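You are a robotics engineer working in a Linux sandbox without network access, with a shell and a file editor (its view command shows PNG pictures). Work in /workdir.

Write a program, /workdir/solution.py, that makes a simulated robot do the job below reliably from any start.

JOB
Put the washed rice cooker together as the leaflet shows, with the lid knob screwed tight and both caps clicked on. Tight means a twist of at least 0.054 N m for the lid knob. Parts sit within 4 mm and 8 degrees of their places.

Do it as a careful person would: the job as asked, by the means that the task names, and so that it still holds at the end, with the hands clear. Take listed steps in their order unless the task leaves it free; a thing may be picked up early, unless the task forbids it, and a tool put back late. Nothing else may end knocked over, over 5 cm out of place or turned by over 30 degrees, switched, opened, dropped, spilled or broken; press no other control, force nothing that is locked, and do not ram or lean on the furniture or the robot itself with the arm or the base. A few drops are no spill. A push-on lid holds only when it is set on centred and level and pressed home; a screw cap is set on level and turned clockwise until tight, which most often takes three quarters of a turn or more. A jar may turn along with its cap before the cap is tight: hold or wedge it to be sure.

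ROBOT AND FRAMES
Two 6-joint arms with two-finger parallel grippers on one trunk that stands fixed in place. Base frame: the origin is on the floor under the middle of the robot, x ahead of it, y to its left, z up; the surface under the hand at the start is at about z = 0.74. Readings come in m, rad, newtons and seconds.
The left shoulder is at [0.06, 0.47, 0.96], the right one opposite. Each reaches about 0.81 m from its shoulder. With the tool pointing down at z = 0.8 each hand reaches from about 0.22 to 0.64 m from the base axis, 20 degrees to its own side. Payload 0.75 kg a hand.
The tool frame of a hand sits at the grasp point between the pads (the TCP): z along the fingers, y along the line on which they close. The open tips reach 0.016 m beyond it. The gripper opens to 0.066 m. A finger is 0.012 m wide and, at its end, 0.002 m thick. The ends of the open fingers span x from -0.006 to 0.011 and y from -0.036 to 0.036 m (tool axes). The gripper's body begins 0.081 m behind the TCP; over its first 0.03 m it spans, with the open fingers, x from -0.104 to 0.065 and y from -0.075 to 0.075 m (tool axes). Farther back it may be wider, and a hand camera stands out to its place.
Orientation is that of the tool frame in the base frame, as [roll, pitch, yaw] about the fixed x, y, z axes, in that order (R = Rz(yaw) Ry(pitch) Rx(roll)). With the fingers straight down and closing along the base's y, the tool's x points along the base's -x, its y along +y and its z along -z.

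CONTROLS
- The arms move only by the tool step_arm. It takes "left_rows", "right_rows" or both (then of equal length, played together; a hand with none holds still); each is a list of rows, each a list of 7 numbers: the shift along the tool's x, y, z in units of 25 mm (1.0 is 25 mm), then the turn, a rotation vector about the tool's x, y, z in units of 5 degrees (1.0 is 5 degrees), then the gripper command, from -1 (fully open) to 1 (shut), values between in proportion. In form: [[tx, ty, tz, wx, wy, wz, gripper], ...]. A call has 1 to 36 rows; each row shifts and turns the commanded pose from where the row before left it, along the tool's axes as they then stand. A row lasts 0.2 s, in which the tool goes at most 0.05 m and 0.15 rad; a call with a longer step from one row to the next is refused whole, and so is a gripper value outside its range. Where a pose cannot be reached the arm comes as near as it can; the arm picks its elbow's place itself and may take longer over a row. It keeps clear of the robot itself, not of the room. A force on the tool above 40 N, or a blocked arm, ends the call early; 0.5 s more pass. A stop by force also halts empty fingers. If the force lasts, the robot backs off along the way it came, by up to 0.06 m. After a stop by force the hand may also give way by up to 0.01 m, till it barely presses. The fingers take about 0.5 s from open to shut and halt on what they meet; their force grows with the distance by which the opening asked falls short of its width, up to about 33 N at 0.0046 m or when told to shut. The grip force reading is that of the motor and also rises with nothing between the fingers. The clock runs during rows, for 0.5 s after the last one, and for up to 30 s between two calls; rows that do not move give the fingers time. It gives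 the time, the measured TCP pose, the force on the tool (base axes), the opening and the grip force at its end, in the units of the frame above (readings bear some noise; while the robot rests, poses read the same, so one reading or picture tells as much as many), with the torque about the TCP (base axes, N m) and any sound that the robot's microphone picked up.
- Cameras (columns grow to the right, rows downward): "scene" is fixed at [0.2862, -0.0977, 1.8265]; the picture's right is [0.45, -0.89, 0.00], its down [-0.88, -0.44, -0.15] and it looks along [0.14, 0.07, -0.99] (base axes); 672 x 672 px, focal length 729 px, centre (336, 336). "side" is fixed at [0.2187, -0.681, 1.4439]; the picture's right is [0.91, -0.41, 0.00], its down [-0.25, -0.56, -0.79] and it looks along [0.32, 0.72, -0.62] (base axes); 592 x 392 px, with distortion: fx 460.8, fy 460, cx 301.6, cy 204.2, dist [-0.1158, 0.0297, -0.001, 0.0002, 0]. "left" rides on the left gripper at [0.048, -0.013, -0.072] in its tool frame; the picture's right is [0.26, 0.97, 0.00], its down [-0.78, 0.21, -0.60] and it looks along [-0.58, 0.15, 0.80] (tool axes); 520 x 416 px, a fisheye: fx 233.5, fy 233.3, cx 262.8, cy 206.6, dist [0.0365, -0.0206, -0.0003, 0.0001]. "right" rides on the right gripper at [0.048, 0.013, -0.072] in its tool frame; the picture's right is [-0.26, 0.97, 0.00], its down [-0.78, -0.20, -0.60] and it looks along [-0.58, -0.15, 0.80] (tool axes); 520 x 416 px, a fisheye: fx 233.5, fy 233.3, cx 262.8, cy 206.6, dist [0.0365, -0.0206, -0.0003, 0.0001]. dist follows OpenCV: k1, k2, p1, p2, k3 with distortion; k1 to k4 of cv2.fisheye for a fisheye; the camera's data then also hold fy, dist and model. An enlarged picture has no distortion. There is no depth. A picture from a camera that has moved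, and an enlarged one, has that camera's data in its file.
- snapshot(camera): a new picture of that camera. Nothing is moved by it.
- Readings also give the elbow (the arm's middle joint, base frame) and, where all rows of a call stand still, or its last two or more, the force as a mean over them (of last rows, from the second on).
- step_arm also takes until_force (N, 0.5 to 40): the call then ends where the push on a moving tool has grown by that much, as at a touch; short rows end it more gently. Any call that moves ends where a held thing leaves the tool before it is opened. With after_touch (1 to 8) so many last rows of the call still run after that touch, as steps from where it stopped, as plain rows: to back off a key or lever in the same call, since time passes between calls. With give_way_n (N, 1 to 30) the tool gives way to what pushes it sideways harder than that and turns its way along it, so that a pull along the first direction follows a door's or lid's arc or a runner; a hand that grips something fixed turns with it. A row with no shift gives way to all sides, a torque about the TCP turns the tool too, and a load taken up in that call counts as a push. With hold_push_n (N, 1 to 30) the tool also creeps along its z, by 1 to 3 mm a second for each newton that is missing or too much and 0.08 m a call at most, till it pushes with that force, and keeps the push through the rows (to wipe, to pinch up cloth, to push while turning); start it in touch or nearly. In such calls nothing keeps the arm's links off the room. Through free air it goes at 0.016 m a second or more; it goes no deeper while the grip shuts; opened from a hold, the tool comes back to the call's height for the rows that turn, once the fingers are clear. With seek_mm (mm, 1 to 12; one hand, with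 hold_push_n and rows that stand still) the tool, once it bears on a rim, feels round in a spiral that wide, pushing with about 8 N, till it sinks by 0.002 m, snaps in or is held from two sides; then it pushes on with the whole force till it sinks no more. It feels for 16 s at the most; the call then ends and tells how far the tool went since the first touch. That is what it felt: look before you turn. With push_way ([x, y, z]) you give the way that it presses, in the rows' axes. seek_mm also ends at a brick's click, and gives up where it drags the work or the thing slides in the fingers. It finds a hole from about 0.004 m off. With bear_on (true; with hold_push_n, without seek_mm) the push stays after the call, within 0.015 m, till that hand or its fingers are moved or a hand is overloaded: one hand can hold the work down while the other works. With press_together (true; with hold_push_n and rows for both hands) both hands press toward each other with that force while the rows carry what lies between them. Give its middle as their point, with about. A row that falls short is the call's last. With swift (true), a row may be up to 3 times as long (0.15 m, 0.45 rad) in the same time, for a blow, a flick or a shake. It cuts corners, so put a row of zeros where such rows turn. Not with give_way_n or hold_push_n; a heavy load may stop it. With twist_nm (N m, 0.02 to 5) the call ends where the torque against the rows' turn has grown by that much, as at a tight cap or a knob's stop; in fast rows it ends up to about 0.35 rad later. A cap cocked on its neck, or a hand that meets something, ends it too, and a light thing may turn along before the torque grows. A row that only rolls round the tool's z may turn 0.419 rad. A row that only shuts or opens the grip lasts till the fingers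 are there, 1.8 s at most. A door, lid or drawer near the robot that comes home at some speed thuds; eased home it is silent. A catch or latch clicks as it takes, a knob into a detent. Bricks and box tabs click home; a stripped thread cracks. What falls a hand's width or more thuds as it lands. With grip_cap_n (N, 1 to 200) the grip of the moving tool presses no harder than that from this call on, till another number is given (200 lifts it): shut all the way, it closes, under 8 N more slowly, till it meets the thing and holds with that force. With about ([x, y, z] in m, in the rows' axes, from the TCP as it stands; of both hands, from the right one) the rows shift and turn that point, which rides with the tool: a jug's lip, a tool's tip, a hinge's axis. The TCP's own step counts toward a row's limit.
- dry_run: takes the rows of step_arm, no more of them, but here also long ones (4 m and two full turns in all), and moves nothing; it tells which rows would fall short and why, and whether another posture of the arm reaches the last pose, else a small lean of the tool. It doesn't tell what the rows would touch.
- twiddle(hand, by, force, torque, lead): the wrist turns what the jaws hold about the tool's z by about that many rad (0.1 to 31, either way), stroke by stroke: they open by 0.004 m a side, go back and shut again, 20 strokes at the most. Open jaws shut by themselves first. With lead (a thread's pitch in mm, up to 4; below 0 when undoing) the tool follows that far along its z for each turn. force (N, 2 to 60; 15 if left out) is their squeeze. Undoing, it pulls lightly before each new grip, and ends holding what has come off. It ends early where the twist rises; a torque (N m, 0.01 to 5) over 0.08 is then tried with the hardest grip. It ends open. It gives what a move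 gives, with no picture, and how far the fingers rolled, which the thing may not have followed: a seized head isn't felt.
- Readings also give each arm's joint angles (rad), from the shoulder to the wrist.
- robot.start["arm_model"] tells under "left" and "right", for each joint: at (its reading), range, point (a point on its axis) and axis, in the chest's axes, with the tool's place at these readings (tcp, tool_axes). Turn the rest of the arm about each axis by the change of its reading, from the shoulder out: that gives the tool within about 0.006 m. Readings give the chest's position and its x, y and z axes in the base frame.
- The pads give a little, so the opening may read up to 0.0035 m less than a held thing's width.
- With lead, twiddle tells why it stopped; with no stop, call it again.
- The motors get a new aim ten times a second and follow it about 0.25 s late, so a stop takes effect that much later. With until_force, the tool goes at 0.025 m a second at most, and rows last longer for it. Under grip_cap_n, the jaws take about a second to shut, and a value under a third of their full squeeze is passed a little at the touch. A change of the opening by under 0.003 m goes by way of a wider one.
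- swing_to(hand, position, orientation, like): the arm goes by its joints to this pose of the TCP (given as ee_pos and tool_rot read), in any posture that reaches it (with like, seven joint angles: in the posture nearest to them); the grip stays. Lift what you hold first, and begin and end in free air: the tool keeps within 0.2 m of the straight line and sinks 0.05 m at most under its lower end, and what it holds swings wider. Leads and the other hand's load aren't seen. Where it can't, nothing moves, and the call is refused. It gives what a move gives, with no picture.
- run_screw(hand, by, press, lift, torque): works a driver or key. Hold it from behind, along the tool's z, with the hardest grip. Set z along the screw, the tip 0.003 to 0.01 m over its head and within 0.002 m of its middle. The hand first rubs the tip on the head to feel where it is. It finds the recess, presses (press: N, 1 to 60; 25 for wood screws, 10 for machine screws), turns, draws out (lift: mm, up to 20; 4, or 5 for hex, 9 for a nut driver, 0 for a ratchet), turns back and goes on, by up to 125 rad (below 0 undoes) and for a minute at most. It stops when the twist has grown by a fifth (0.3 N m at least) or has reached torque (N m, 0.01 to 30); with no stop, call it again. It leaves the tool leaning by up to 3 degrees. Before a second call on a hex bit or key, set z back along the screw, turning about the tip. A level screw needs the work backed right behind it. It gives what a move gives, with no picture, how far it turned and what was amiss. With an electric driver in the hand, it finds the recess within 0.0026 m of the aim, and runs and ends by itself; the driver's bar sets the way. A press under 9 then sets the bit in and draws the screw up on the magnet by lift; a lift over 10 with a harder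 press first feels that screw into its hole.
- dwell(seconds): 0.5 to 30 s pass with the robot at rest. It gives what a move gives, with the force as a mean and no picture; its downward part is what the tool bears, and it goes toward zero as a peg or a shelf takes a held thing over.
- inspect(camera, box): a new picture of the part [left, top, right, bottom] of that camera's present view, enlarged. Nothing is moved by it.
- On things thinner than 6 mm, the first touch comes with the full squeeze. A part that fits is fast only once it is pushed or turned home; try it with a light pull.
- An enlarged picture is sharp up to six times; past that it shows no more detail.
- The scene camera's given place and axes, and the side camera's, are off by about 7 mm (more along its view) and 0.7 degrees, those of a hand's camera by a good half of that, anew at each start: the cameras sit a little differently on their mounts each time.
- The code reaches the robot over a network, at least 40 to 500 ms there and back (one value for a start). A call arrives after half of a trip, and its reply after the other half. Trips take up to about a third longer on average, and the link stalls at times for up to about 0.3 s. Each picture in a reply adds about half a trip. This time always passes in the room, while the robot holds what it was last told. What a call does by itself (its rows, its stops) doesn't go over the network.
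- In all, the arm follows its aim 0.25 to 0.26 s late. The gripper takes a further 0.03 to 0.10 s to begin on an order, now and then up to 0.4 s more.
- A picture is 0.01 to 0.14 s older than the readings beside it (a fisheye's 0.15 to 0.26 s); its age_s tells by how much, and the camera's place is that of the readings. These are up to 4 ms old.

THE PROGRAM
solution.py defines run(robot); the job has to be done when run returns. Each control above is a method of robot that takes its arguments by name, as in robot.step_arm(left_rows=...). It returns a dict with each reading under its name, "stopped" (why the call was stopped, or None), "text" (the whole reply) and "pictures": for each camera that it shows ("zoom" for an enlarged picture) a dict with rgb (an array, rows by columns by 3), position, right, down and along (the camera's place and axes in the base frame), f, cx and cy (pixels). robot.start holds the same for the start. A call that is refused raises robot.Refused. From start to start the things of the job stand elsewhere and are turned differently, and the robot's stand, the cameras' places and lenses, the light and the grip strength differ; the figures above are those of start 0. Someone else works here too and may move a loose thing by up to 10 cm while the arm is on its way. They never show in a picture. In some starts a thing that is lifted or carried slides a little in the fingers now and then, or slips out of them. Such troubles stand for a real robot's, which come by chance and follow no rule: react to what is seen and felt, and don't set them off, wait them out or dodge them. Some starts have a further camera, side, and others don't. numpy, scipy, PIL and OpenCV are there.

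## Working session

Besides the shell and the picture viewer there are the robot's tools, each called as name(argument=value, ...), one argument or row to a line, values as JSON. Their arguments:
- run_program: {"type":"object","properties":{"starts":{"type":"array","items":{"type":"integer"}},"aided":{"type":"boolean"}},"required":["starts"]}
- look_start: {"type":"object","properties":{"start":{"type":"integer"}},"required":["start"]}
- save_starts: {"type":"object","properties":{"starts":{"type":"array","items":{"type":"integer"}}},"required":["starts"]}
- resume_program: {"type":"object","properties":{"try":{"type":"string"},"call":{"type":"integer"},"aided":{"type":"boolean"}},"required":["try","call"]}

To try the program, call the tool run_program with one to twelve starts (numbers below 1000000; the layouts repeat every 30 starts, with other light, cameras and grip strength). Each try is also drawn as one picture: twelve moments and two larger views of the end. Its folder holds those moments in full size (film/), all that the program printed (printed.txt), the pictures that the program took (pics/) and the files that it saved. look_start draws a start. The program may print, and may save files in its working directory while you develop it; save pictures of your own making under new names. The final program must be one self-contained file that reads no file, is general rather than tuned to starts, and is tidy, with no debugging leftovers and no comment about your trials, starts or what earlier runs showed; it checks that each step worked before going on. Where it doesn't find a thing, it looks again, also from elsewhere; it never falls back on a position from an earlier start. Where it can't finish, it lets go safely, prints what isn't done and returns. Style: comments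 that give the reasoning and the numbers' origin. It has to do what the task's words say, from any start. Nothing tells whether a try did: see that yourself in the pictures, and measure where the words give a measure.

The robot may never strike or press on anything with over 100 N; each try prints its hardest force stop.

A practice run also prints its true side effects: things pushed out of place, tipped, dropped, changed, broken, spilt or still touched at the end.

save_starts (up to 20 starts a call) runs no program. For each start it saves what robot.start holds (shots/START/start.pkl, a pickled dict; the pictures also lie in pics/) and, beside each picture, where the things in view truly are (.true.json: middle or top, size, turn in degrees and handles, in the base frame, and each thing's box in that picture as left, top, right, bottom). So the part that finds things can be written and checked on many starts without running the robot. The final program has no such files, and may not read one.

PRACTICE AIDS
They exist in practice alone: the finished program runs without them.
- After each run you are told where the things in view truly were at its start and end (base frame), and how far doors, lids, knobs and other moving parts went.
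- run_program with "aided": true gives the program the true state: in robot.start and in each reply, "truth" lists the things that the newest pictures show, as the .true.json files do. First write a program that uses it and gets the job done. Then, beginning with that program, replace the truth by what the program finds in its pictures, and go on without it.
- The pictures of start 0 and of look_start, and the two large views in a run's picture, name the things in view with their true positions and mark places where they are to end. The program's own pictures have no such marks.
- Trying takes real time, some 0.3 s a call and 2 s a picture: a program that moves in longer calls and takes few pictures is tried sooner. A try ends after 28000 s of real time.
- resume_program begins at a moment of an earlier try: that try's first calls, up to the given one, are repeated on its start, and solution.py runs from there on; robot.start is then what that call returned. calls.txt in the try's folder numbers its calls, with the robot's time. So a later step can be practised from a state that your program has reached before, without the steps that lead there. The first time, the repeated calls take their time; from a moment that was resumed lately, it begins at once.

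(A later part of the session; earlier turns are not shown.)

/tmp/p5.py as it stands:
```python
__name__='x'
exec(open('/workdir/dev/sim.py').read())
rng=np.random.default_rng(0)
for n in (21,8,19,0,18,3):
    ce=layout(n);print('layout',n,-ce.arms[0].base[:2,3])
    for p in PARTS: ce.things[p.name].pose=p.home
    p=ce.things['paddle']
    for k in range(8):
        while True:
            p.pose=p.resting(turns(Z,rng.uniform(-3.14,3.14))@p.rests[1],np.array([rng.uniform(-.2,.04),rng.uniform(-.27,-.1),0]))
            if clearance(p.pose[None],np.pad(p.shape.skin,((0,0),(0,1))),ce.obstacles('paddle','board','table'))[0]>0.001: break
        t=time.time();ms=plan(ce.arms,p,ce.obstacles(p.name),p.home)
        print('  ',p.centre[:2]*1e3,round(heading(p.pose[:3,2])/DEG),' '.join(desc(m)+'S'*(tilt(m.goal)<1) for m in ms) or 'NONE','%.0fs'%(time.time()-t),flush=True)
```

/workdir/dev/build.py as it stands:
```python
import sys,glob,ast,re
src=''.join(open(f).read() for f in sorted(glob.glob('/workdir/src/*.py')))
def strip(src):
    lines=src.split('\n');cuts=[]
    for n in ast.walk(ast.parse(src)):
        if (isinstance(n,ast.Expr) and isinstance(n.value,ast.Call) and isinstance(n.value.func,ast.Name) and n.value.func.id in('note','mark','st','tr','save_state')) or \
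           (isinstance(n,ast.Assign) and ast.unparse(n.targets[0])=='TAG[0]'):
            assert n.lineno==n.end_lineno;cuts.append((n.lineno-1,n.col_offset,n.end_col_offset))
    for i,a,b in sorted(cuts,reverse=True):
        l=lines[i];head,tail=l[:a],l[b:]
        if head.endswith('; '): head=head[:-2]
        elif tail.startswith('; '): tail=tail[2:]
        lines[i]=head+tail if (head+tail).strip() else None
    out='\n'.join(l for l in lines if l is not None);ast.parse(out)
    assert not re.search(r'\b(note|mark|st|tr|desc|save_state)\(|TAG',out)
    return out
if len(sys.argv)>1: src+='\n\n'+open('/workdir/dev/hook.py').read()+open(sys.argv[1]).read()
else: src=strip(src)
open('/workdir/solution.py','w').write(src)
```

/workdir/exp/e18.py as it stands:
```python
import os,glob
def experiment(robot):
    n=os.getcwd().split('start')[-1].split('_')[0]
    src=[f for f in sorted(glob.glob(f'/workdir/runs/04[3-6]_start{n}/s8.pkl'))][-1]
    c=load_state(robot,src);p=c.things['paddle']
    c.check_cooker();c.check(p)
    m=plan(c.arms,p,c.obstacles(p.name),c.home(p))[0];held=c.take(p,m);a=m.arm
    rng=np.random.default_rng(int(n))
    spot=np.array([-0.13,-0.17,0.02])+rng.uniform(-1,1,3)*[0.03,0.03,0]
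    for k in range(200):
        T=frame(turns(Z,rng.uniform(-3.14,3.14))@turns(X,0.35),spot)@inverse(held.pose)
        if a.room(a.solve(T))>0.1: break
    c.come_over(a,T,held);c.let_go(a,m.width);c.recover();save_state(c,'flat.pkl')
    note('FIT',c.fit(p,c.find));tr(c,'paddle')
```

```bash
cd /workdir; sed -i "s/'S'\*(tilt(m.goal)<1)/'S'*int(tilt(m.goal)<1)/; s/%.0fs/%.1fs/" /tmp/p5.py; (ulimit -v 3500000; timeout 570 python3 /tmp/p5.py)
```

```text
layout 21 [0.6 0.1]
   [ -24.9 -177.6] -52 NONE 0.4s
   [  -4.2 -269.5] 67 Rw46:7@66>7@-30(8) Rw19:7@149>82@90(10)S Rw9:75@0>75@0(10)S 0.8s
   [-191.9 -146. ] 39 Rw19:0@-141>89@90(12)S Rw9:75@0>75@0(10)S 0.4s
   [   7.2 -178. ] 153 NONE 0.4s
   [ -39.1 -160. ] 135 NONE 0.5s
   [-107.9 -100.5] -48 NONE 0.6s
   [ -35.5 -159.4] 83 NONE 0.5s
   [-106.7 -247. ] -22 Rw19:7@157>82@90(10)S Rw9:75@0>75@0(10)S 0.4s
layout 8 [0.6 0. ]
   [ -73.9 -217.3] -10 Rw19:7@169>82@90(11)S 0.4s
   [ -62.8 -215.3] -141 Rw19:15@38>75@90(9)S 0.5s
   [-118.9 -203.4] -56 Rw19:15@123>75@90(9)S 0.5s
   [-145.5 -164.1] 50 Rw19:15@-129>75@90(12)S 0.5s
   [  10.4 -260. ] 176 Rw19:15@-3>75@90(9)S 0.5s
   [-163.9 -193.4] -149 Rw19:15@31>75@90(9)S 0.4s
   [-128.3 -155.8] -61 Rw19:15@118>75@90(9)S 0.5s
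   [  26.1 -207.9] 162 Rw19:15@-18>75@90(11)S 0.5s
layout 19 [0.6 0.1]
   [ -49.  -112.4] 128 NONE 0.9s
   [  29.1 -185. ] -111 Rw20:15@68>75@90(12)S Rw9:52@0>52@0(5)S 0.5s
   [ -89.6 -141.2] 72 Rw46:0@-108>0@-30(7) Rw19:60@-30>30@-90(8)S Rw9:52@0>52@0(5)S 1.9s
   [ -73.  -136.4] -91 Rw20:15@89>75@90(9)S Rw9:52@0>52@0(5)S 0.6s
   [ -23.7 -149.1] -121 Rw20:15@59>75@90(9)S Rw9:52@0>52@0(5)S 0.7s
   [-172.4 -146.1] 65 Rw19:7@-114>82@90(10)S Rw9:52@0>52@0(5)S 0.4s
   [  32.3 -267.5] 64 Rw46:15@63>15@120(8) Rw19:15@-59>75@90(9)S Rw9:52@0>52@0(5)S 1.5s
   [  35.5 -107.3] 41 NONE 0.5s
layout 0 [0.5 0.1]
   [  21.6 -224.8] 19 Rw19:0@-161>89@90(11)S 0.4s
   [ -93.7 -111.7] -76 Rw19:15@104>75@90(7)S 0.4s
   [ -24.3 -165.6] 105 Rw46:0@-75>0@90(6) Rw19:15@90>75@90(7)S 3.1s
   [ -27.4 -267.3] 100 Rw19:15@-79>75@90(8)S 0.3s
   [ -76.9 -112.1] 3 Rw46:0@-177>0@-30(5) Rw19:15@-30>75@90(8)S 3.0s
   [   1.9 -258.7] 114 Rw19:15@-66>75@90(8)S 0.3s
   [-137.9 -228.9] -68 Rw46:0@112>0@90(5) Rw19:15@90>75@90(7)S 2.7s
   [ -59.3 -175.8] -166 Rw19:15@13>75@90(7)S 0.3s
layout 18 [0.5 0.1]
   [ -65.5 -221. ] 21 Rw19:7@-158>82@90(10)S 0.4s
   [  -3.7 -163.5] -121 Rw19:15@58>75@90(8)S 0.2s
   [-111.3 -176.1] 75 Rw19:0@-104>89@90(10)S 1.0s
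   [   3.6 -245.3] -56 Rw19:15@123>75@90(9)S 0.6s
   [  18.4 -262.7] -124 Rw19:15@56>75@90(7)S 0.2s
   [-100.3 -128.9] 26 Rw46:0@-153>0@-30(5) Rw19:15@-30>75@90(8)S 3.1s
   [-134.3 -150.5] -35 Rw19:15@144>75@90(8)S 0.6s
   [-169.6 -123. ] 70 Rw19:0@-110>89@90(10)S 1.0s
layout 3 [0.5 0.1]
   [-108.6 -196.9] 111 Rw19:15@-68>75@90(8)S 0.9s
   [-135.2 -123.3] -159 Rw19:15@21>75@90(8)S 0.5s
   [ -77.4 -211.5] 47 Rw19:7@-132>82@90(10)S 0.4s
   [  -5.  -156.5] 47 Rw46:0@-133>0@-30(6) Rw19:15@-30>75@90(8)S 2.6s
   [  22.2 -142.8] 75 Rw46:15@74>15@-30(8) Rw19:15@149>75@90(8)S 2.6s
   [ -28.5 -241.6] -29 Rw19:15@151>75@90(9)S 0.5s
   [  18.5 -174.6] -128 Rw19:15@52>75@90(8)S 0.2s
   [-153.4 -180.6] -62 Rw19:15@118>75@90(8)S 0.3s
```

```bash
cd /workdir; sed -i 's/spot=np.array(\[-0.13,-0.17,0.02\])/spot=np.array([-0.15,-0.19,0.02])/' exp/e18.py; python3 dev/build.py exp/e18.py
```

```text
(no output)
```

resume_program(
  try="046_start321",
  call=674,
  aided=true,
)

```text
start 321: the program ran to its end; ended at 1362 s after 182 calls; force stops 0; side effects: none; picture: runs/048_start321/film.png
truly, at the start (base frame, m): inner pot middle [0.636, 0.329, 0.789], turned -90.0 degrees; steam basket middle [0.469, 0.329, 0.768], turned -90.0 degrees; cooker lid middle [0.626, -0.075, 0.769], turned -4.0 degrees; drip cup middle [0.441, 0.163, 0.769], turned 42.0 degrees; paddle holder middle [0.397, -0.145, 0.771], turned 179.0 degrees; rice paddle middle [0.456, -0.172, 0.824], turned -90.0 degrees; lid knob middle [0.418, 0.23, 0.761], turned -174.0 degrees; vent cap middle [0.517, -0.025, 0.757], turned 84.0 degrees; switch cap middle [0.39, -0.048, 0.757], turned -114.0 degrees; tamari flask middle [0.416, -0.305, 0.756], turned -87.0 degrees; mirin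 flask middle [0.491, -0.305, 0.756], turned -94.0 degrees; starch packet middle [0.571, -0.303, 0.758], turned -85.0 degrees; walnut board middle [0.551, 0.104, 0.761], turned -90.0 degrees; rice cooker middle [0.601, 0.115, 0.802], turned -90.0 degrees; sesame tin middle [0.656, -0.26, 0.759], turned -82.0 degrees
truly, at the end (base frame, m): inner pot middle [0.618, 0.104, 0.834], turned -136.0 degrees; steam basket middle [0.617, 0.104, 0.867], turned 164.0 degrees; cooker lid middle [0.616, 0.104, 0.889], turned -92.0 degrees; drip cup middle [0.616, 0.205, 0.819], turned 90.0 degrees; paddle holder middle [0.615, 0.007, 0.821], turned -89.0 degrees; rice paddle middle [0.614, 0.0, 0.876], turned 91.0 degrees; lid knob middle [0.616, 0.104, 0.908], turned 109.0 degrees; vent cap middle [0.654, 0.103, 0.9], turned 8.0 degrees; switch cap middle [0.519, 0.105, 0.801], turned -92.0 degrees; brown carton left bottom flap middle [0.436, -0.475, 0.748], turned to 0.0 degrees (shut 90.0, open 0.0); brown carton front bottom flap middle [0.432, -0.505, 0.742], turned to 0.0 degrees (shut 90.0, open 0.0); tamari flask middle [0.416, -0.305, 0.756], turned -87.0 degrees; brown carton left wall middle [0.516, -0.475, 0.748], turned to 2.0 degrees (shut 90.0, open 0.0); dinner tray middle [0.494, 0.584, 0.749], turned -90.0 degrees; brown carton middle [0.516, -0.505, 0.742], turned -90.0 degrees; brown carton back bottom flap middle [0.432, -0.645, 0.751], turned to 0.0 degrees (shut 90.0, open 0.0)
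truly, parts that move: brown carton left bottom flap turns from 90 (shut) to 0 (open) degrees: 0 at the start, 0 to 0 on the way, 0 at the end; brown carton front bottom flap turns from 90 (shut) to 0 (open) degrees: 0 at the start, 0 to 0 on the way, 0 at the end; brown carton left wall turns from 90 (shut) to 0 (open) degrees: 2 at the start, 2 to 2 on the way, 2 at the end; brown carton back bottom flap turns from 90 (shut) to 0 (open) degrees: 0 at the start, 0 to 0 on the way, 0 at the end
paddle: the paddle is not where it should be.
```

```bash
cd /workdir; grep -v sink $(ls -d runs/* | tail -1)/notes.txt | cut -c1-170
```

```text
[2 7s] cooker 0.6 [-0.3 -0.1 -0.   0.  -0.  -6. ]
[3 8s] check paddle 0.45 [ 0.5 -0.3  0.  11.1  0.9 -4.1]
[5 12s] look paddle 0.51 218 [ 0.1 -0.  -3.1 -1.  11.5 -9. ]
[12 16s] pick miss [ -0.6  -0.4   0.2  -5.  -26.3 -14.3]
[13 17s] shut pad [-156.6 -276.1  123.3] w 7.8 gf 27 F [0.8 2.  1.5] M [ 0. -8. -6.]
[14 19s] lifted pad [-157.3 -277.3  174.9] w 7.8 gf 27 F [ 3.8  5.1 -4.6] M [ -2. -12.   0.]
[17 28s] open pad [-100.8 -170.9  137. ] w 25.0 gf 0 F [-0.7 -0.2  2. ] M [ 0.  1. -3.]
[21 34s] SAVED flat.pkl after call 21
[22 35s] cooker 0.61 [-0.3 -0.1 -0.   0.  -0.  -6.2]
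[24 38s] search paddle [ -20. -178.   87.] 0.39
[24 38s] ===== paddle Rw46:14@-1>15@-30 Rw19:7@149>82@90 Rw9:82@0>82@-1
[26 41s] look paddle 0.58 261 [ 0.4 -0.1 -1.2 -1.  -2.5 -3.1]
[32 47s] pick miss [-0.4 -0.7 -0.3 -1.   0.2 -1.1]
[33 49s] shut pad [ -95.  -166.9    6.5] w 44.9 gf 27 F [3.2 3.5 4.1] M [-4. 19. -1.]
[34 51s] lifted pad [ -97.3 -167.3   59. ] w 44.9 gf 27 F [ 0.3  0.2 -4.1] M [  7. -13.   2.]
[39 57s] held 0.45 194 0.45 194 [-0.4  0.1  1.1  1.1 -3.7  6.5]
[39 57s] room [0.2 0.2 0.2] free 1.4 elbow 0.97
[46 62s] peck 0 [0. 0.] hover [-0.1 -0.6 -3.2 -4.1  4.4  0.5]
[48 64s] open pad [-216.8 -127.1    9. ] w 62.0 gf 0 F [-0.7 -1.5 -0.2] M [14.  0.  4.]
[50 66s] look paddle 0.52 272 [-0.9  1.4 -1.2 -0.9  0.2 12.2]
[50 66s] ===== paddle Rw20:0@-101>90@90 Rw9:82@0>82@-1
[53 68s] look paddle 0.61 334 [ 0.1  0.7 -0.5 -1.  -1.4 -2.8]
[57 71s] pick miss [-0.2 -0.6 -0.2 -0.1  0.5  3.6]
[58 72s] shut pad [-132.4 -173.5    6.6] w 20.3 gf 27 F [0.9 1.1 0.5] M [-11.   3.   0.]
[59 74s] lifted pad [-132.1 -174.3   61.5] w 20.3 gf 27 F [-0.9 -0.3 -4.1] M [12. -7.  0.]
[65 82s] held 0.54 153 0.54 153 [ 0.5 -0.4 -5.7 26.8 40.8 -2.6]
[65 82s] base stand 0.0 0 [0. 0. 0. 0. 0. 0.]
[65 82s] room [0.4 0.4 0.5] free 30.0 elbow 1.83
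[69 86s] peck 0 [0. 0.] hover [ -0.3   0.2 -33.2  22.4   9.3  14.3]
[83 100s] peck 1 [-0.7 -1. ] hover [ -0.2  -0.4 -34.5  14.3   9.5   9.2]
[92 106s] peck 2 [1.1 0. ] hover [ -0.6   0.  -37.1   8.    6.4   8.4]
[104 118s] held 0.59 130 0.59 130 [  0.1   1.1   2.2  -6.9 -17.9   8.5]
[104 118s] base stand 0.0 0 [0. 0. 0. 0. 0. 0.]
[104 118s] room [0.4 0.4 0.5] free 30.0 elbow 1.80
[107 120s] peck 0 [0. 0.] hover [ -0.3   0.4 -32.3   6.3  -2.5   4.3]
[118 131s] peck 3 [-0.9  1.6] hover [ -0.6  -0.1 -33.4  -3.7  -0.2   4.9]
[130 145s] peck 4 [-0.  -2.8] hover [ -0.4  -0.1 -33.2   1.2   0.6   1.2]
[140 157s] held 0.57 132 0.56 135 [-0.3 -0.6 -0.4 -1.4  3.3 -4.5]
[140 157s] left [-2.   3.8  0.5]
[141 159s] open pad [-159.6 -278.8  129.6] w 36.3 gf 0 F [1.6 0.4 1. ] M [6. 3. 2.]
[143 161s] look paddle 0.21 83 [ 10.3  72.2  -0.8  -5.  -73.4 -46.7]
[143 161s] TROUBLE the paddle is not where it should be
[147 165s] cooker 0.6 [-0.3 -0.1 -0.   0.  -0.  -6.2]
[149 166s] search paddle [-158. -276.   87.] 0.45
[149 167s] ===== paddle Rw9:82@1>82@-1
[151 170s] look paddle 0.5 244 [  0.3  -1.6  -0.  -14.1   1.2 -15.4]
[153 171s] pick miss [  0.3   0.   -0.6  13.7 -13.2  -1.9]
[154 172s] shut pad [-157.8 -274.   125.7] w 7.8 gf 28 F [-2.8 -4.7  3.7] M [-1. 14. 10.]
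[155 174s] lifted pad [-158.4 -273.7  178.8] w 7.8 gf 27 F [ 3.2  5.3 -4.9] M [  1. -16.  -5.]
[164 182s] held 0.46 178 0.47 178 [ 0.3 -0.5 -0.6 -1.  -8.3  3.1]
[164 182s] base paddle holder 0.52 166 [ 0.5  0.9 -0.2  8.9 -6.8 16.2]
[164 182s] room [0.  0.  0.1] free 30.0 elbow 0.59
[169 186s] peck 0 [0. 0.] hover [ -0.3   0.6 -41.2   2.8  -2.    0.1]
[178 195s] held 0.42 152 0.44 157 [ -0.3   0.4  -1.5   2.6 -14.3  -3.9]
[178 195s] left [-0.5  0.7 -2.2]
[179 197s] open pad [  -2.1 -102.6  175.2] w 25.0 gf 0 F [0.5 1.1 0.4] M [  0.  -7. -12.]
[182 201s] green 0.0
[182 201s] paddle 0.32 [ 0.3  0.7 -0.  34.1  1.3 41.8]
[182 201s] FIT True
[182 201s]    truth paddle rice padd [614.   0. 876.] y91.0 t2; rice cook [601. 115. 802.] y-90.0 t0;
[182 201s] end
```

```bash
cd /workdir; ls; wc -l src/*.py; ls runs | tail -20
```

```text
__pycache__
bak
dev
exp
pics
runs
shots
solution.py
src
start0
t1.py
t10.py
t2.py
t3.py
t4.py
t5.py
t6.py
t7.py
t8.py
t9.py
v
   100 src/10_math.py
   165 src/20_shape.py
   225 src/30_view.py
   349 src/40_arm.py
    76 src/50_things.py
    71 src/55_room.py
   161 src/60_cell.py
   217 src/70_plan.py
   153 src/74_find.py
   279 src/75_survey.py
   306 src/80_hands.py
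   209 src/90_job.py
  2311 total
044_start146
044_start147
044_start148
044_start149
044_start222
044_start225
045_start300
045_start305
045_start308
045_start310
045_start311
045_start315
045_start318
045_start319
045_start321
045_start324
046_start318
046_start321
047_start321
048_start321
```

```bash
cd /workdir; cat src/90_job.py src/80_hands.py
```

```text
# ---------------------------------------------------------------- the job

THREAD = 1080 * DEG  # the knob starts 3 mm above its seat and sinks 1 mm a turn


class Job(Hands):
    """Fits the parts in the leaflet's order and checks each."""

    def __init__(self, robot):
        super().__init__(robot)
        self.fast = set()  # the caps that have snapped, and the knob once it is tight
        self.wound = 0.0  # how far the knob has been screwed on
        self.mishaps = Trouble, robot.Refused, ValueError, cv2.error  # the last two: a picture that yields no fit

    def prepare(self):
        """Finds the cooker, learns the arms' errors, and finds the parts, the large ones first."""
        for arm in self.arms:
            arm.follow([arm.rest])
        if not any(self.find_cooker(radius) for radius in (0.09, 0.05, 0.14)):
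            raise Trouble('the cooker is not to be seen')
        self.things['unknown'] = slab('unknown', -300, 200, -400, 400, 0, 150)  # all that may stand on the board
        for arm in self.arms:
            self.calibrate(arm)
            self.park(arm)
        del self.things['unknown']
        TAG[0] = 'survey'
        for part in sorted(self.parts, key=lambda part: -part.radius):
            with contextlib.suppress(*self.mishaps):  # it is looked for again when its turn comes
                self.find(part)

    def bring_home(self, part):
        """Makes the next move that the part needs."""
        goal = raised(self.home(part), part.proud)
        if part.name == 'lid':
            goal = goal @ spin(Z * 3 * DEG)  # the knob will drag it round by about as much
        moves = plan(self.arms, part, self.obstacles(part.name), goal)
        if part.name == 'vent cap' and (not moves or moves[-1].cost > VENT_LIMIT) and abs(self.lid_turn()) < 0.5:
            return self.screw(self.handy_turn(part))
        if not moves:
            raise Trouble(f'no way to take the {part.name} to its place')
        note('=====', part.name, *[desc(m) for m in moves])
        try:
            held = self.take(part, moves[0])
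            if held:
                self.put(part, moves[0], held)
        except Trouble:
            part.shun(moves[0].row)
            raise

    def lid_turn(self):
        return wrap(heading(self.things['lid'].pose[:3, 0]) - heading(self.things['cooker'].pose[:3, 0]))

    def lid_shift(self):
        return norm((self.things['lid'].pose - self.things['cooker'].pose)[:2, 3])

    def handy_turn(self, cap):
        """Behind the knob the vent may be out of reach. This is the turn of the lid that brings it best to hand."""
        lid, costs = self.things['lid'], {}
        for angle in np.array([-60, 60, -90, 90, -120, 120]) * DEG:
            turned = lid.at(lid.pose @ spin(Z * (angle - self.lid_turn())))
            goal = raised(turned.pose @ inverse(lid.home) @ cap.home, cap.proud)
            moves = plan(self.arms, cap, self.obstacles(cap.name, 'lid') + [turned], goal)
            costs[angle] = sum(move.cost + MOVE_COST for move in moves) + abs(angle) if moves else np.inf
        note('handy', costs)
        return min(costs, key=costs.get)

    def sight_lid(self):
        knob = self.things['lid knob']  # from the side, its height has to be known to tell its place
        knob.pose[2, 3] = self.home(knob)[2, 3] + knob.proud * max(1 - self.wound / THREAD, 0)
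        super().sight_lid()

    def screw(self, wanted=0.0):
        """Screws the knob tight, and leaves the lid centred and at the wanted turn.

        The lid is held by nothing but its friction under the hand's push, so it turns along as soon as the twist
        passes that friction's. This shows that the knob is tight and keeps the thread from harm.
        """
        TAG[0] = 'screw'
        self.sight_lid()
        proven, lag = False, 2 * DEG  # under a hard push the knob falls some degrees behind the hand
        for count in range(18):
            before = self.lid_turn()
            off, slack = wrap(before - wanted), np.clip(0.4 * count, 3.5, 5)  # 8 degrees are allowed
            if proven and abs(off) < (10 if wanted else slack) * DEG:
                if wanted or self.lid_shift() < (1.6 + 0.1 * count) * MM:  # well within the 4 mm that are asked
                    return
                self.turn_knob(0, 4)
                self.sight_lid()
                note('CENTRED', self.lid_turn() / DEG, self.lid_shift() * 1e3); tr(self)
                continue
            if 'lid knob' not in self.fast:
                left = max(THREAD - self.wound + 5 * DEG, (self.wound - THREAD) / 2)
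                angle, push = -np.clip(left, 15 * DEG, 330 * DEG), 6
            elif off > 3.5 * DEG:
                angle, push = -off - lag, 10
            else:  # back, with no push, to a little beyond its place, so that the last turn is a tightening one
                angle, push = 9 * DEG - off, 0
            turned = self.turn_knob(angle, push)
            self.sight_lid()
            followed = wrap(self.lid_turn() - before - turned / 2) + turned / 2
            self.wound -= turned - followed
            note('TURNED', np.array([turned, followed, self.wound, self.lid_turn()]) / DEG, 'centre', (self.things['lid'].pose - self.things['cooker'].pose)[:2, 3] * 1e3); tr(self)
            dragged = followed / turned > 0.6 or -followed > 3.5 * DEG - 0.02 * turned
            proven = push > 6 and (dragged or proven)
            if push > 6:
                lag = np.clip(followed - turned, 0, 8 * DEG)
            if dragged:
                self.fast.add('lid knob')
            elif push <= 6 or turned < -13 * DEG:
                self.fast.discard('lid knob')
        raise Trouble('the knob would not come tight with the lid in place')

    def fasten(self, part):
        """Screws or clicks on a part that sits in its place."""
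        if part.name == 'lid knob':
            self.screw()
        if part.name.endswith('cap') and part.name not in self.fast:
            if not any('snap' in arm.heard for arm in self.arms):
                self.press(part)
            self.fast.add(part.name)
        if part.name == 'vent cap' and 'lid knob' in self.fast:
            self.sight_lid()
            note('LID', self.lid_turn() / DEG, self.lid_shift() * 1e3); tr(self)
            if abs(self.lid_turn()) > 5 * DEG or self.lid_shift() > 2.8 * MM:
                self.screw()

    def fit(self, part, look):
        """Goes on with a part, after a look at it, until it is in its place and fast. Tells whether it is."""
        troubles = []
        for arm in self.arms:
            arm.heard = ''
        for _ in range(14):
            try:
                if look:
                    TAG[0] = 'check'
                    self.check_cooker()
                    look(part)
                    look = None
                if self.seated(part):
                    self.settle(part)
                    self.fasten(part)
                    return True
                self.fast.discard(part.name)
                self.bring_home(part)
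                if part.name in self.tried and not self.seated(part):
                    look = self.check  # it may rather be the cooker that has moved
            except self.mishaps as trouble:
                print(f'{part.name}: {trouble}.'); note('TROUBLE', trouble)
                self.recover()
                look = self.find
                troubles.append(str(trouble))
                if troubles.count(str(trouble)) > 4:
                    break
        return False

    def work(self):
        """Fits all parts, then takes up any that failed or has left its place. Gives the names of those not done."""
        done = {'cooker': True}
        for part in self.parts:
            done[part.name] = done[part.base] and self.fit(part, self.check)
            note('FIT', part.name, done[part.name], self.fast); tr(self, part.name); save_state(self, f's{self.parts.index(part) + 1}.pkl')
        TAG[0] = 'review'
        self.check_cooker()
        for part in self.parts:
            if done[part.base] and (not done[part.name] or part.name not in STACK and self.strayed(part)):
                done[part.name] = self.fit(part, self.find)
        return [name for name in done if not done[name]]

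    def recover(self):
        """Sets down what a hand still holds where it came from, and frees both hands."""
        if self.in_hand:
            arm, held, origin = self.in_hand
            self.in_hand = None
            try:
                arm.check_hold(arm.width)
                tool = origin @ inverse(held.pose)
                arm.line(raised(arm.pose(), held.depth + 0.01), pace=0.012)
                stood = held.name == 'paddle' and tilt(origin) < 0.3
                self.come_over(arm, raised(tool, 0.02 + (held.depth if stood else held.radius)), held)
                if stood:  # it came from its stand, and would fall beside it
                    any(self.seat(arm, tool, held.pose[:3, 3], STAND_DEPTH, attempt) for attempt in range(3))
                else:
                    arm.sink(raised(tool, 1 * MM), PAD, np.inf)  # by feel, as it may hang askew
            except self.mishaps:
                pass
        for arm in self.arms:
            for _ in range(3):
                try:
                    if not self.parked(arm):
                        arm.set_fingers(arm.width + 0.008)
                        arm.line(backed(arm.pose(), 0.04), pace=0.012)
                        self.park(arm)
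                    break
                except self.mishaps:
                    pass


def run(robot):
    job = Job(robot)
    try:
        job.prepare()
        left = job.work()
    except job.mishaps as trouble:
        print(f'Stopped: {trouble}.')
        left = [part.name for part in job.parts if not job.seated(part)]
    job.recover()
    print('Not done: ' + ', '.join(left) + '.' if left else 'The rice cooker is put together.')


# ---------------------------------------------------------------- handling parts

FOOT = 38 * MM  # so far from its axis the cooker rocks; empty, it does so under 5 N on its switch
KNOB_HOLD = 17.5 * MM  # high on the knob, so that the fingers pass over the vent and its cap


class Hands(Survey):
    """Takes parts, sets them down, presses and turns them."""

    def hand_views(self, arm, point, radius, wide=False, load=None):
        """An enlarged picture of a ball, and the whole picture if that is asked for or the ball is too near."""
        close = arm.close_view(point, radius)
        wide = wide or not close or radius > 0.6 * norm(point - arm.eye_pose()[:3, 3])
        views = [view for view in (close, wide and arm.view()) if view]
        for view in views:
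            view.screens += self.screens(point, load and load.name)
            view.screens += [(load.shape, view.tool @ load.pose)] if load else []
        return views

    def sight_part(self, arm, part, loose):
        """Finds a part anew with the camera of the hand over it. A loose one may lean or stand at another height."""
        views = self.hand_views(arm, part.centre, part.radius + 0.014)
        spread = sizes([3, 3, 2 if loose else 0.6], [5 if loose else 0.4] * 2 + [0.1 if part.order > 2 else 6])
        spread = doubts(part.pose, frame(part.pose[:3, :3], part.centre) if part.order > 2 and tilt(part.pose) < 1 else
                        shift(part.centre), spread)
        fit = locate(views, part.shape, [part.pose], spread, 0.008, level=True)
        if fit.score < PLAIN:  # from above, the step from the board to the table is easily mistaken
            guesses = [raised(part.pose, step) for step in (-0.01, 0.01)]
            other = locate(views, part.shape, guesses, spread, 0.012, level=True)
            fit = other if other.score > fit.score + 0.12 else fit
        note('look', part.name, round(fit.score, 2), fit.count, gap(part.pose, fit.pose) * 1e3); mark(views, part.shape, fit.pose)
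        if fit.score < SEEN:
            raise Trouble(f'the {part.name} is not where it should be')
        part.pose = either_way(views[0], part, fit.pose)

    def widest(self, tool, width, least):
        """The widest opening around a part that leaves the fingers room."""
        openings = np.minimum(width + np.linspace(WIDE_GAP, least, 5), OPEN)
        free = np.array([clearance(tool[None], hand_balls(o), self.obstacles(), 2.5 * MM)[0] for o in openings])
        return openings[(free > free.max() - 0.3 * MM).argmax()]

    def come_over(self, arm, tool, load=None):
        for other in self.arms:
            if other is not arm:
                self.park(other)
        self.travel(arm, arm.solve(tool), load, pace=0.03 if load else 0.045)

    def take(self, part, move):
        """Lifts a part and gives it as it sits in the hand; None if a close look calls for another grasp."""
        arm, planned = move.arm, part.pose
        TAG[0] = 'pick'
        arm.opening = self.widest(move.pick, move.width, TIGHT_GAP)
        self.come_over(arm, backed(move.pick, 0.04))
        self.sight_part(arm, part, loose=not part.lies_flat)
        tool = part.pose @ move.grasp
        free = clearance(tool[None], hand_balls(move.width + TIGHT_GAP), self.obstacles(part.name))[0]
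        if norm(gap(planned, part.pose)[3:]) > 12 * DEG or arm.room(arm.solve(tool)) < -0.03 or free < -1.5 * MM:
            return None
        arm.lower(tool, PAD, 0.5 * MM, within=1.2 * MM, way=way_out(tool))
        if part.name == 'lid':  # its stud is only 11 mm long, so the tips go right down to its foot
            arm.sink(raised(tool, -1 * MM), PAD, 0)
        note('pick miss', arm.miss(tool, PAD) * 1e3)
        arm.grip(move.width)
        st(arm, 'shut')
        # Shutting centres the part between the pads and turns it square to them.
        off = gap(shift(PAD), inverse(tool) @ arm.pose() @ shift(PAD)) * [1, 0, 1, 0, 1, 0]
        held = part.at(inverse(move.grasp @ nudged(shift(PAD), off) @ shift(-PAD)))
        self.in_hand = arm, held, part.pose
        sunk = part.name == 'paddle' or norm(part.centre[:2] - self.home(part)[:2, 3]) < 0.02
        arm.line(raised(arm.pose(), max(0.03, sunk * part.depth + 0.015)), pace=0.012)
        st(arm, 'lifted')
        arm.check_hold(move.width)
        if part.name == 'lid':  # so short a hold has nothing to spare
            before = arm.pose() @ held.pose
            self.sight_held(self.hand_views(arm, before[:3, 3], part.radius, load=held), held)
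            if (before - arm.pose() @ held.pose)[2, 3] > 4 * MM:
                raise Trouble('the lid has slid in the fingers')
        return held

    def sight_held(self, views, held):
        """Finds how the part sits in the fingers: it may have slid between the pads, or turned about their line."""
        view = views[-1] if held.radius > 0.05 else views[0]
        pads = view.tool @ shift(PAD)

        def fit_from(dx, dz, angle, reaches=(20, 14, 9, 6, 4, 3)):
            pose = pads @ frame(turns(Y, angle * DEG), [dx * MM, 0, dz * MM]) @ shift(-PAD) @ held.pose
            return refine([view], held.shape, pose, doubts(pose, pads, sizes([1.5, 0.4, 1.5], [2, 5, 2])), reaches)

        fits = [fit_from(0, 0, 0), fit_from(0, 0, 0, (9, 6, 4, 3))]
        slid = [fit_from(*start) for start in itertools.product((0, -4, 4), (0, -4, 4), (0, -10, 10)) if any(start)]
        if max(fit.score for fit in fits + slid) < 0.4:
            starts = itertools.product((-9, -4, 0, 4, 9), (-9, 0, 5, 10), (-32, -20, 0, 20, 32))
            slid += [fit_from(*start) for start in starts]
        # Most parts don't slide, and few by much.
        fit = max(fits + slid, key=lambda f: f.evidence * (1.15 if f in fits else 1) /
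                  (1 + (norm(gap(view.tool @ held.pose, f.pose)[3:]) / (22 * DEG)) ** 2))
        note('held', round(fits[0].score, 2), fits[0].count, round(fit.score, 2), fit.count, gap(held.pose, inverse(view.tool) @ fit.pose) * 1e3); mark([view], held.shape, fit.pose)
        if fit.score < SEEN:
            raise Trouble(f'the {held.name} sits askew in the fingers')
        held.pose = inverse(view.tool) @ fit.pose
        for view in views:
            view.screens[-1] = (held.shape, view.tool @ held.pose)

    def sight_base(self, views, base):
        """How far the thing that will carry a part is seen from where it should be, as this arm has it."""
        wobble = 3 if base.name == 'paddle holder' else 0.5  # it hangs loosely on its tongue
        spread = sizes([2, 2, 1], [wobble, wobble, 0.01 if base.order > 2 else 1.5])
        spread = doubts(base.pose, shift(base.centre), spread)
        fit = refine(views, base.shape, base.pose, spread, (14, 9, 6, 4, 3))
        # The round ones are mostly hidden by what goes into them, and the stand is of the board's wood.
        plain = base.order <= 2 and base.name != 'stand' and fit.count > 60
        if plain and fit.score < SURE:
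            pushed = locate(views, base.shape, [base.pose], spread, 0.01, level=True)
            fit = pushed if pushed.score > fit.score + 0.04 else fit
        note('base', base.name, round(fit.score, 2), fit.count, gap(base.pose, fit.pose) * 1e3); mark(views, base.shape, fit.pose)
        if plain and fit.score < SEEN:
            raise Trouble(f'the {base.name} is not where it should be')
        return fit.pose @ inverse(base.pose) if fit.evidence > 3 else np.eye(4)

    def tipping(self, views, part):
        """How the cooker is seen to have tipped toward a part that presses on its side."""
        base = self.things[part.base]
        if base.name != 'cooker':
            return np.eye(4)
        pivot = base.pose @ spin(Z * heading(part.home[:3, 3])) @ shift(X * FOOT)
        poses = [pivot @ spin(Y * angle * DEG) @ inverse(pivot) @ base.pose for angle in (0, 3, 6, 10, 14)]
        spread = sizes([2, 2, 0.5], [0.5, 4, 1.5])
        fits = [refine(views, base.shape, pose, doubts(pose, pivot, spread), (14, 9, 6, 4, 3)) for pose in poses]
        note('tipping', *['%.2f/%.1f' % (f.score, tilt(f.pose) / DEG) for f in fits])
        return max(fits, key=lambda f: f.score).pose @ inverse(base.pose)

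    def put(self, part, move, held):
        """Brings the held part over its goal, looks at both, and lets it down."""
        arm, goal = move.arm, move.goal
        fitting = norm((goal - self.home(part))[:3, 3]) < 0.01
        standing = part.name == 'paddle' and tilt(goal) < 1 and not fitting
        base, depth = self.things['stand' if standing else part.base], STAND_DEPTH * standing + part.depth * fitting
        TAG[0] = 'put'
        for each in self.arms:
            each.heard = ''

        def look():
            arm.check_hold(move.width)
            low = carry(arm.pose() @ held.pose, held.middle * [1, 1, 0.3])
            views = self.hand_views(arm, low, part.radius + 0.025, depth > 0, held)
            self.sight_held(views, held)
            return views

        if fitting:
            self.tried.add(part.name)
        self.come_over(arm, raised(goal @ inverse(held.pose), depth + 0.028), held)
        rocked = 0
        for attempt in range(7):
            arm.lower(goal @ inverse(held.pose), held.pose[:3, 3], depth + 0.014, within=3 * MM)
            views = look()
            aim = upright(self.sight_base(views, base) @ goal, depth) if depth else goal
            if fitting and part.base == 'lid':  # it lies loosely on the stack, and a try may have shifted it
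                self.things['lid'].pose[:2, 3] += (aim - goal)[:2, 3]
                goal = shift((aim - goal)[:3, 3] * [1, 1, 0]) @ goal
            tool = aim @ inverse(held.pose)
            way = np.array([raised(goal @ inverse(held.pose), height) for height in (0, depth / 2, depth)])
            free = clearance(way, hand_balls(move.width), self.obstacles(part.name)).min()
            note('room', arm.room(arm.solve(way)), 'free %.1f' % (free * 1e3), 'elbow %.2f' % arm.joints[2])
            if arm.room(arm.solve(way)).min() < -0.06 or free < -1 * MM:
                raise Trouble(f'the {part.name} has turned too far in the fingers')
            if self.seat(arm, tool, held.pose[:3, 3], depth, attempt):
                if not depth or part.name in STACK:
                    break
                # A part that was merely pushed back in the fingers, or has tipped the cooker, would fall off.
                place = self.tipping(look(), part) @ goal
                left = (inverse(place) @ arm.pose() @ held.pose)[:3, 3]
                note('left', left * 1e3)
                if left[2] < depth - 3 * MM and norm(left[:2]) < 12 * MM:
                    break
                rocked += 1
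            arm.line(raised(tool, depth + 0.028), pace=0.012)
            if rocked > 2:
                raise Trouble(f'the {part.name} stays on top')
        else:
            raise Trouble(f'the {part.name} would not go in')
        part.pose, part.lies_flat = upright(arm.pose() @ held.pose, 0) if fitting else goal, not depth
        part.pose[2, 3] = goal[2, 3]
        self.let_go(arm, move.width)
        TAG[0] = 'after'
        if not fitting or part.name != 'paddle':
            self.sight_part(arm, part, loose=depth > 0)
        elif not self.sight_paddle():
            raise Trouble('the paddle is not in its holder')

    def seat(self, arm, goal, foot, depth, attempt=0):
        """Lets a part down. If it meets a rim, it is lifted and tried again a little aside. Tells whether it is in."""
        # A picture tells least along its line of sight, so the search is widest that way. Long parts have more play.
        sight, deep = turns(Z, heading(goal[:3, 3] - arm.eye_pose(goal)[:3, 3])), depth >= STAND_DEPTH
        stride = np.array([0.7, 0.4, 0]) * MM * (2 if deep else 1)
        height, wedged = depth, 0
        for peck in (0, 2 * attempt + 1, 2 * attempt + 2):
            aside = turns(Z, 2.4 * peck)[:, 0] * np.sqrt(peck)  # turns of the golden angle cover a disc evenly
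            aim = shift(sight @ (aside * stride)) @ goal
            if depth < 0.012:
                height = max(height, depth)  # a cap is lifted clear, so that it drags nothing along
            within = 0.5 * MM if depth < 0.012 or peck else 1 * MM
            arm.lower(aim, foot, height + 2.5 * MM, within, floor=min(height, depth) - 2.5 * MM)
            note('peck', peck, (aim - goal)[:2, 3] * 1e3, 'hover', arm.miss(aim, foot) * 1e3)
            height = arm.sink(aim, foot, depth - 3 * MM)
            wedged += height < depth - (12 if deep else 4) * MM  # less than that may be the arm's own give
            if height < 3 * MM or wedged > 2 or not depth:
                return True
        return False

    def let_go(self, arm, width):
        arm.set_fingers(self.widest(arm.pose(), width, DROP_GAP))
        self.in_hand = None
        st(arm, 'open')
        arm.line(backed(arm.pose(), 0.04), pace=0.012)

    def press(self, cap):
        """Presses on a cap with the shut fingertips, harder and harder till it snaps."""
        # The switch stands out beyond the foot of the light cooker, which tips unless the push is drawn inward.
        outer = cap.base == 'cooker'
        if outer:
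            self.check_cooker()
        inward = self.things['cooker'].pose[:3, 0] * 1.2 * MM * outer
        spot = (2 * outer, 0, cap.high[2] / MM + 7.7)  # the tips reach 7.7 mm below the pads' middle
        presser = Part(cap.name, cap.shape, cap.base, (0, 0, 0), 0, 1, [(spot, axis, 0, 0) for axis in around(12)])
        place = self.home(cap)
        place[2, 3] += 1.4 * MM  # so high a cap stands until it snaps
        moves = cheapest([station(self.arms, presser, place, 0.02)] * 2, self.obstacles(cap.name), most=1)
        if not moves:
            raise Trouble(f'the {cap.name} is out of reach')
        arm, tool = moves[0].arm, moves[0].pick
        note('press', desc(moves[0]))
        TAG[0] = 'press'
        arm.opening = 0.004
        self.come_over(arm, raised(tool, 0.03))
        arm.lower(tool, PAD, 2 * MM, within=1.2 * MM)
        for push in range(4, 23, 3):
            miss = arm.miss(tool, PAD) * [1, 1, 0, 1, 1, 1]
            miss[:3] += inward * (push > 4)
            arm.creep(miss, PAD, push=push)
            note('push', push, arm.miss(tool, PAD) * 1e3); st(arm)
            if 'snap' in arm.heard or arm.miss(tool, PAD)[2] > 6 * MM:  # so low, the cooker tips or the tips slid off
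                break
        arm.line(raised(arm.pose(), 0.04), pace=0.006)
        if 'snap' not in arm.heard:
            raise Trouble(f'the {cap.name} did not click')
        cap.pose = self.home(cap)

    def sweep(self, point):
        """The arm and the poses of the widest stroke about a point, anticlockwise and 3 degrees apart.

        The knob is too far off for a hand that points straight down, so the hand leans and swings round it.
        """
        best = -np.inf, None, None
        for arm, lean in itertools.product(self.arms, np.arange(20, 66, 5) * DEG):
            courses = heading(point - carry(arm.origin, arm.shoulder)) + np.arange(-60, 61, 3) * DEG
            tools = tool_pose(point, courses, lean) @ shift(-PAD)
            able = np.minimum(*[arm.room(arm.solve(raised(tools, height))) for height in (0, 0.02)]) > 0.1
            able &= clearance(tools, hand_balls(0.044), self.obstacles('lid knob', 'lid', 'vent cap')) > 0.008
            first, last = np.flatnonzero(np.r_[True, ~able[:21]])[-1], 20 + np.flatnonzero(np.r_[~able[20:], True])[0]
            if (last - first) * 3 * DEG - 0.6 * lean > best[0] and last - first > 3:
                best = (last - first) * 3 * DEG - 0.6 * lean, arm, tools[first:last]
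        if best[1] is None:
            raise Trouble('the knob is out of reach')
        return best[1:]

    def turn_knob(self, angle, push):
        """Turns the knob stroke by stroke under a push, and leads it to the cooker's axis. Gives the hand's turn."""
        knob = self.things['lid knob']
        point = np.r_[self.things['cooker'].pose[:2, 3], knob.home[2, 3] + KNOB_HOLD]
        arm, tools = self.sweep(point)
        span = (len(tools) - 1) * 3 * DEG
        strokes = max(int(np.ceil(abs(angle) / span)), 1)
        middle = spin(Z * span / 2) @ shift(-point) @ tools[0]
        path = frame(turns(Z, np.linspace(-0.5, 0.5, len(tools)) * angle / strokes), point) @ middle
        note('strokes', arm.name, strokes, angle / strokes / DEG, 'lean', 180 - tilt(path[0]) / DEG)
        arm.opening, turned = 0.044, 0.0
        self.come_over(arm, raised(path[0], 0.03))
        # Shutting takes the knob to the middle between the fingers, so the arm's error that way has to be known.
        astray, seen, across = (knob.pose[:3, 3] - point) * [1, 1, 0], knob.at(knob.pose), path[0][:3, 1]
        if strokes == 1:
            self.sight_part(arm, seen, loose=True)
        error = across * ((seen.centre - knob.centre) @ across)
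        path, point = shift(error) @ path, point + error
        for stroke in range(strokes):
            if stroke:
                arm.follow(arm.solve(raised(path[::-1], 6 * MM)))
            miss = arm.lower(shift(astray) @ path[0], PAD, 1 * MM, within=1.5 * MM)
            arm.grip(0.032)
            before = arm.pose()
            hub, astray = carry(inverse(before), point + astray) * [1, 0, 1], 0 * astray
            arm.creep(np.zeros(6), PAD, push=push)
            st(arm, 'push')
            arm.follow(arm.solve(raised(path[1:], -miss[2])), pace=0.024 if abs(angle) > 0.5 else 0.006, push=push)
            st(arm, 'turn')
            for _ in range(3 * (strokes == 1 and push > 0)):
                miss = np.r_[(point - carry(arm.pose(), hub)) * [1, 1, 0], gap(arm.pose(), path[-1])[3:]]
                note('   centre', miss * 1e3)
                if norm(miss[:3]) > 0.8 * MM:
                    arm.creep(miss, hub, push=4, gain=0.8)
            turned += gap(before, arm.pose())[5]
            arm.opening = 0.044  # the fingers are quicker than the arm, so they are off before the push is
            arm.follow([arm.joints])
        arm.line(raised(arm.pose(), 0.03), pace=0.012)
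        return turned
```

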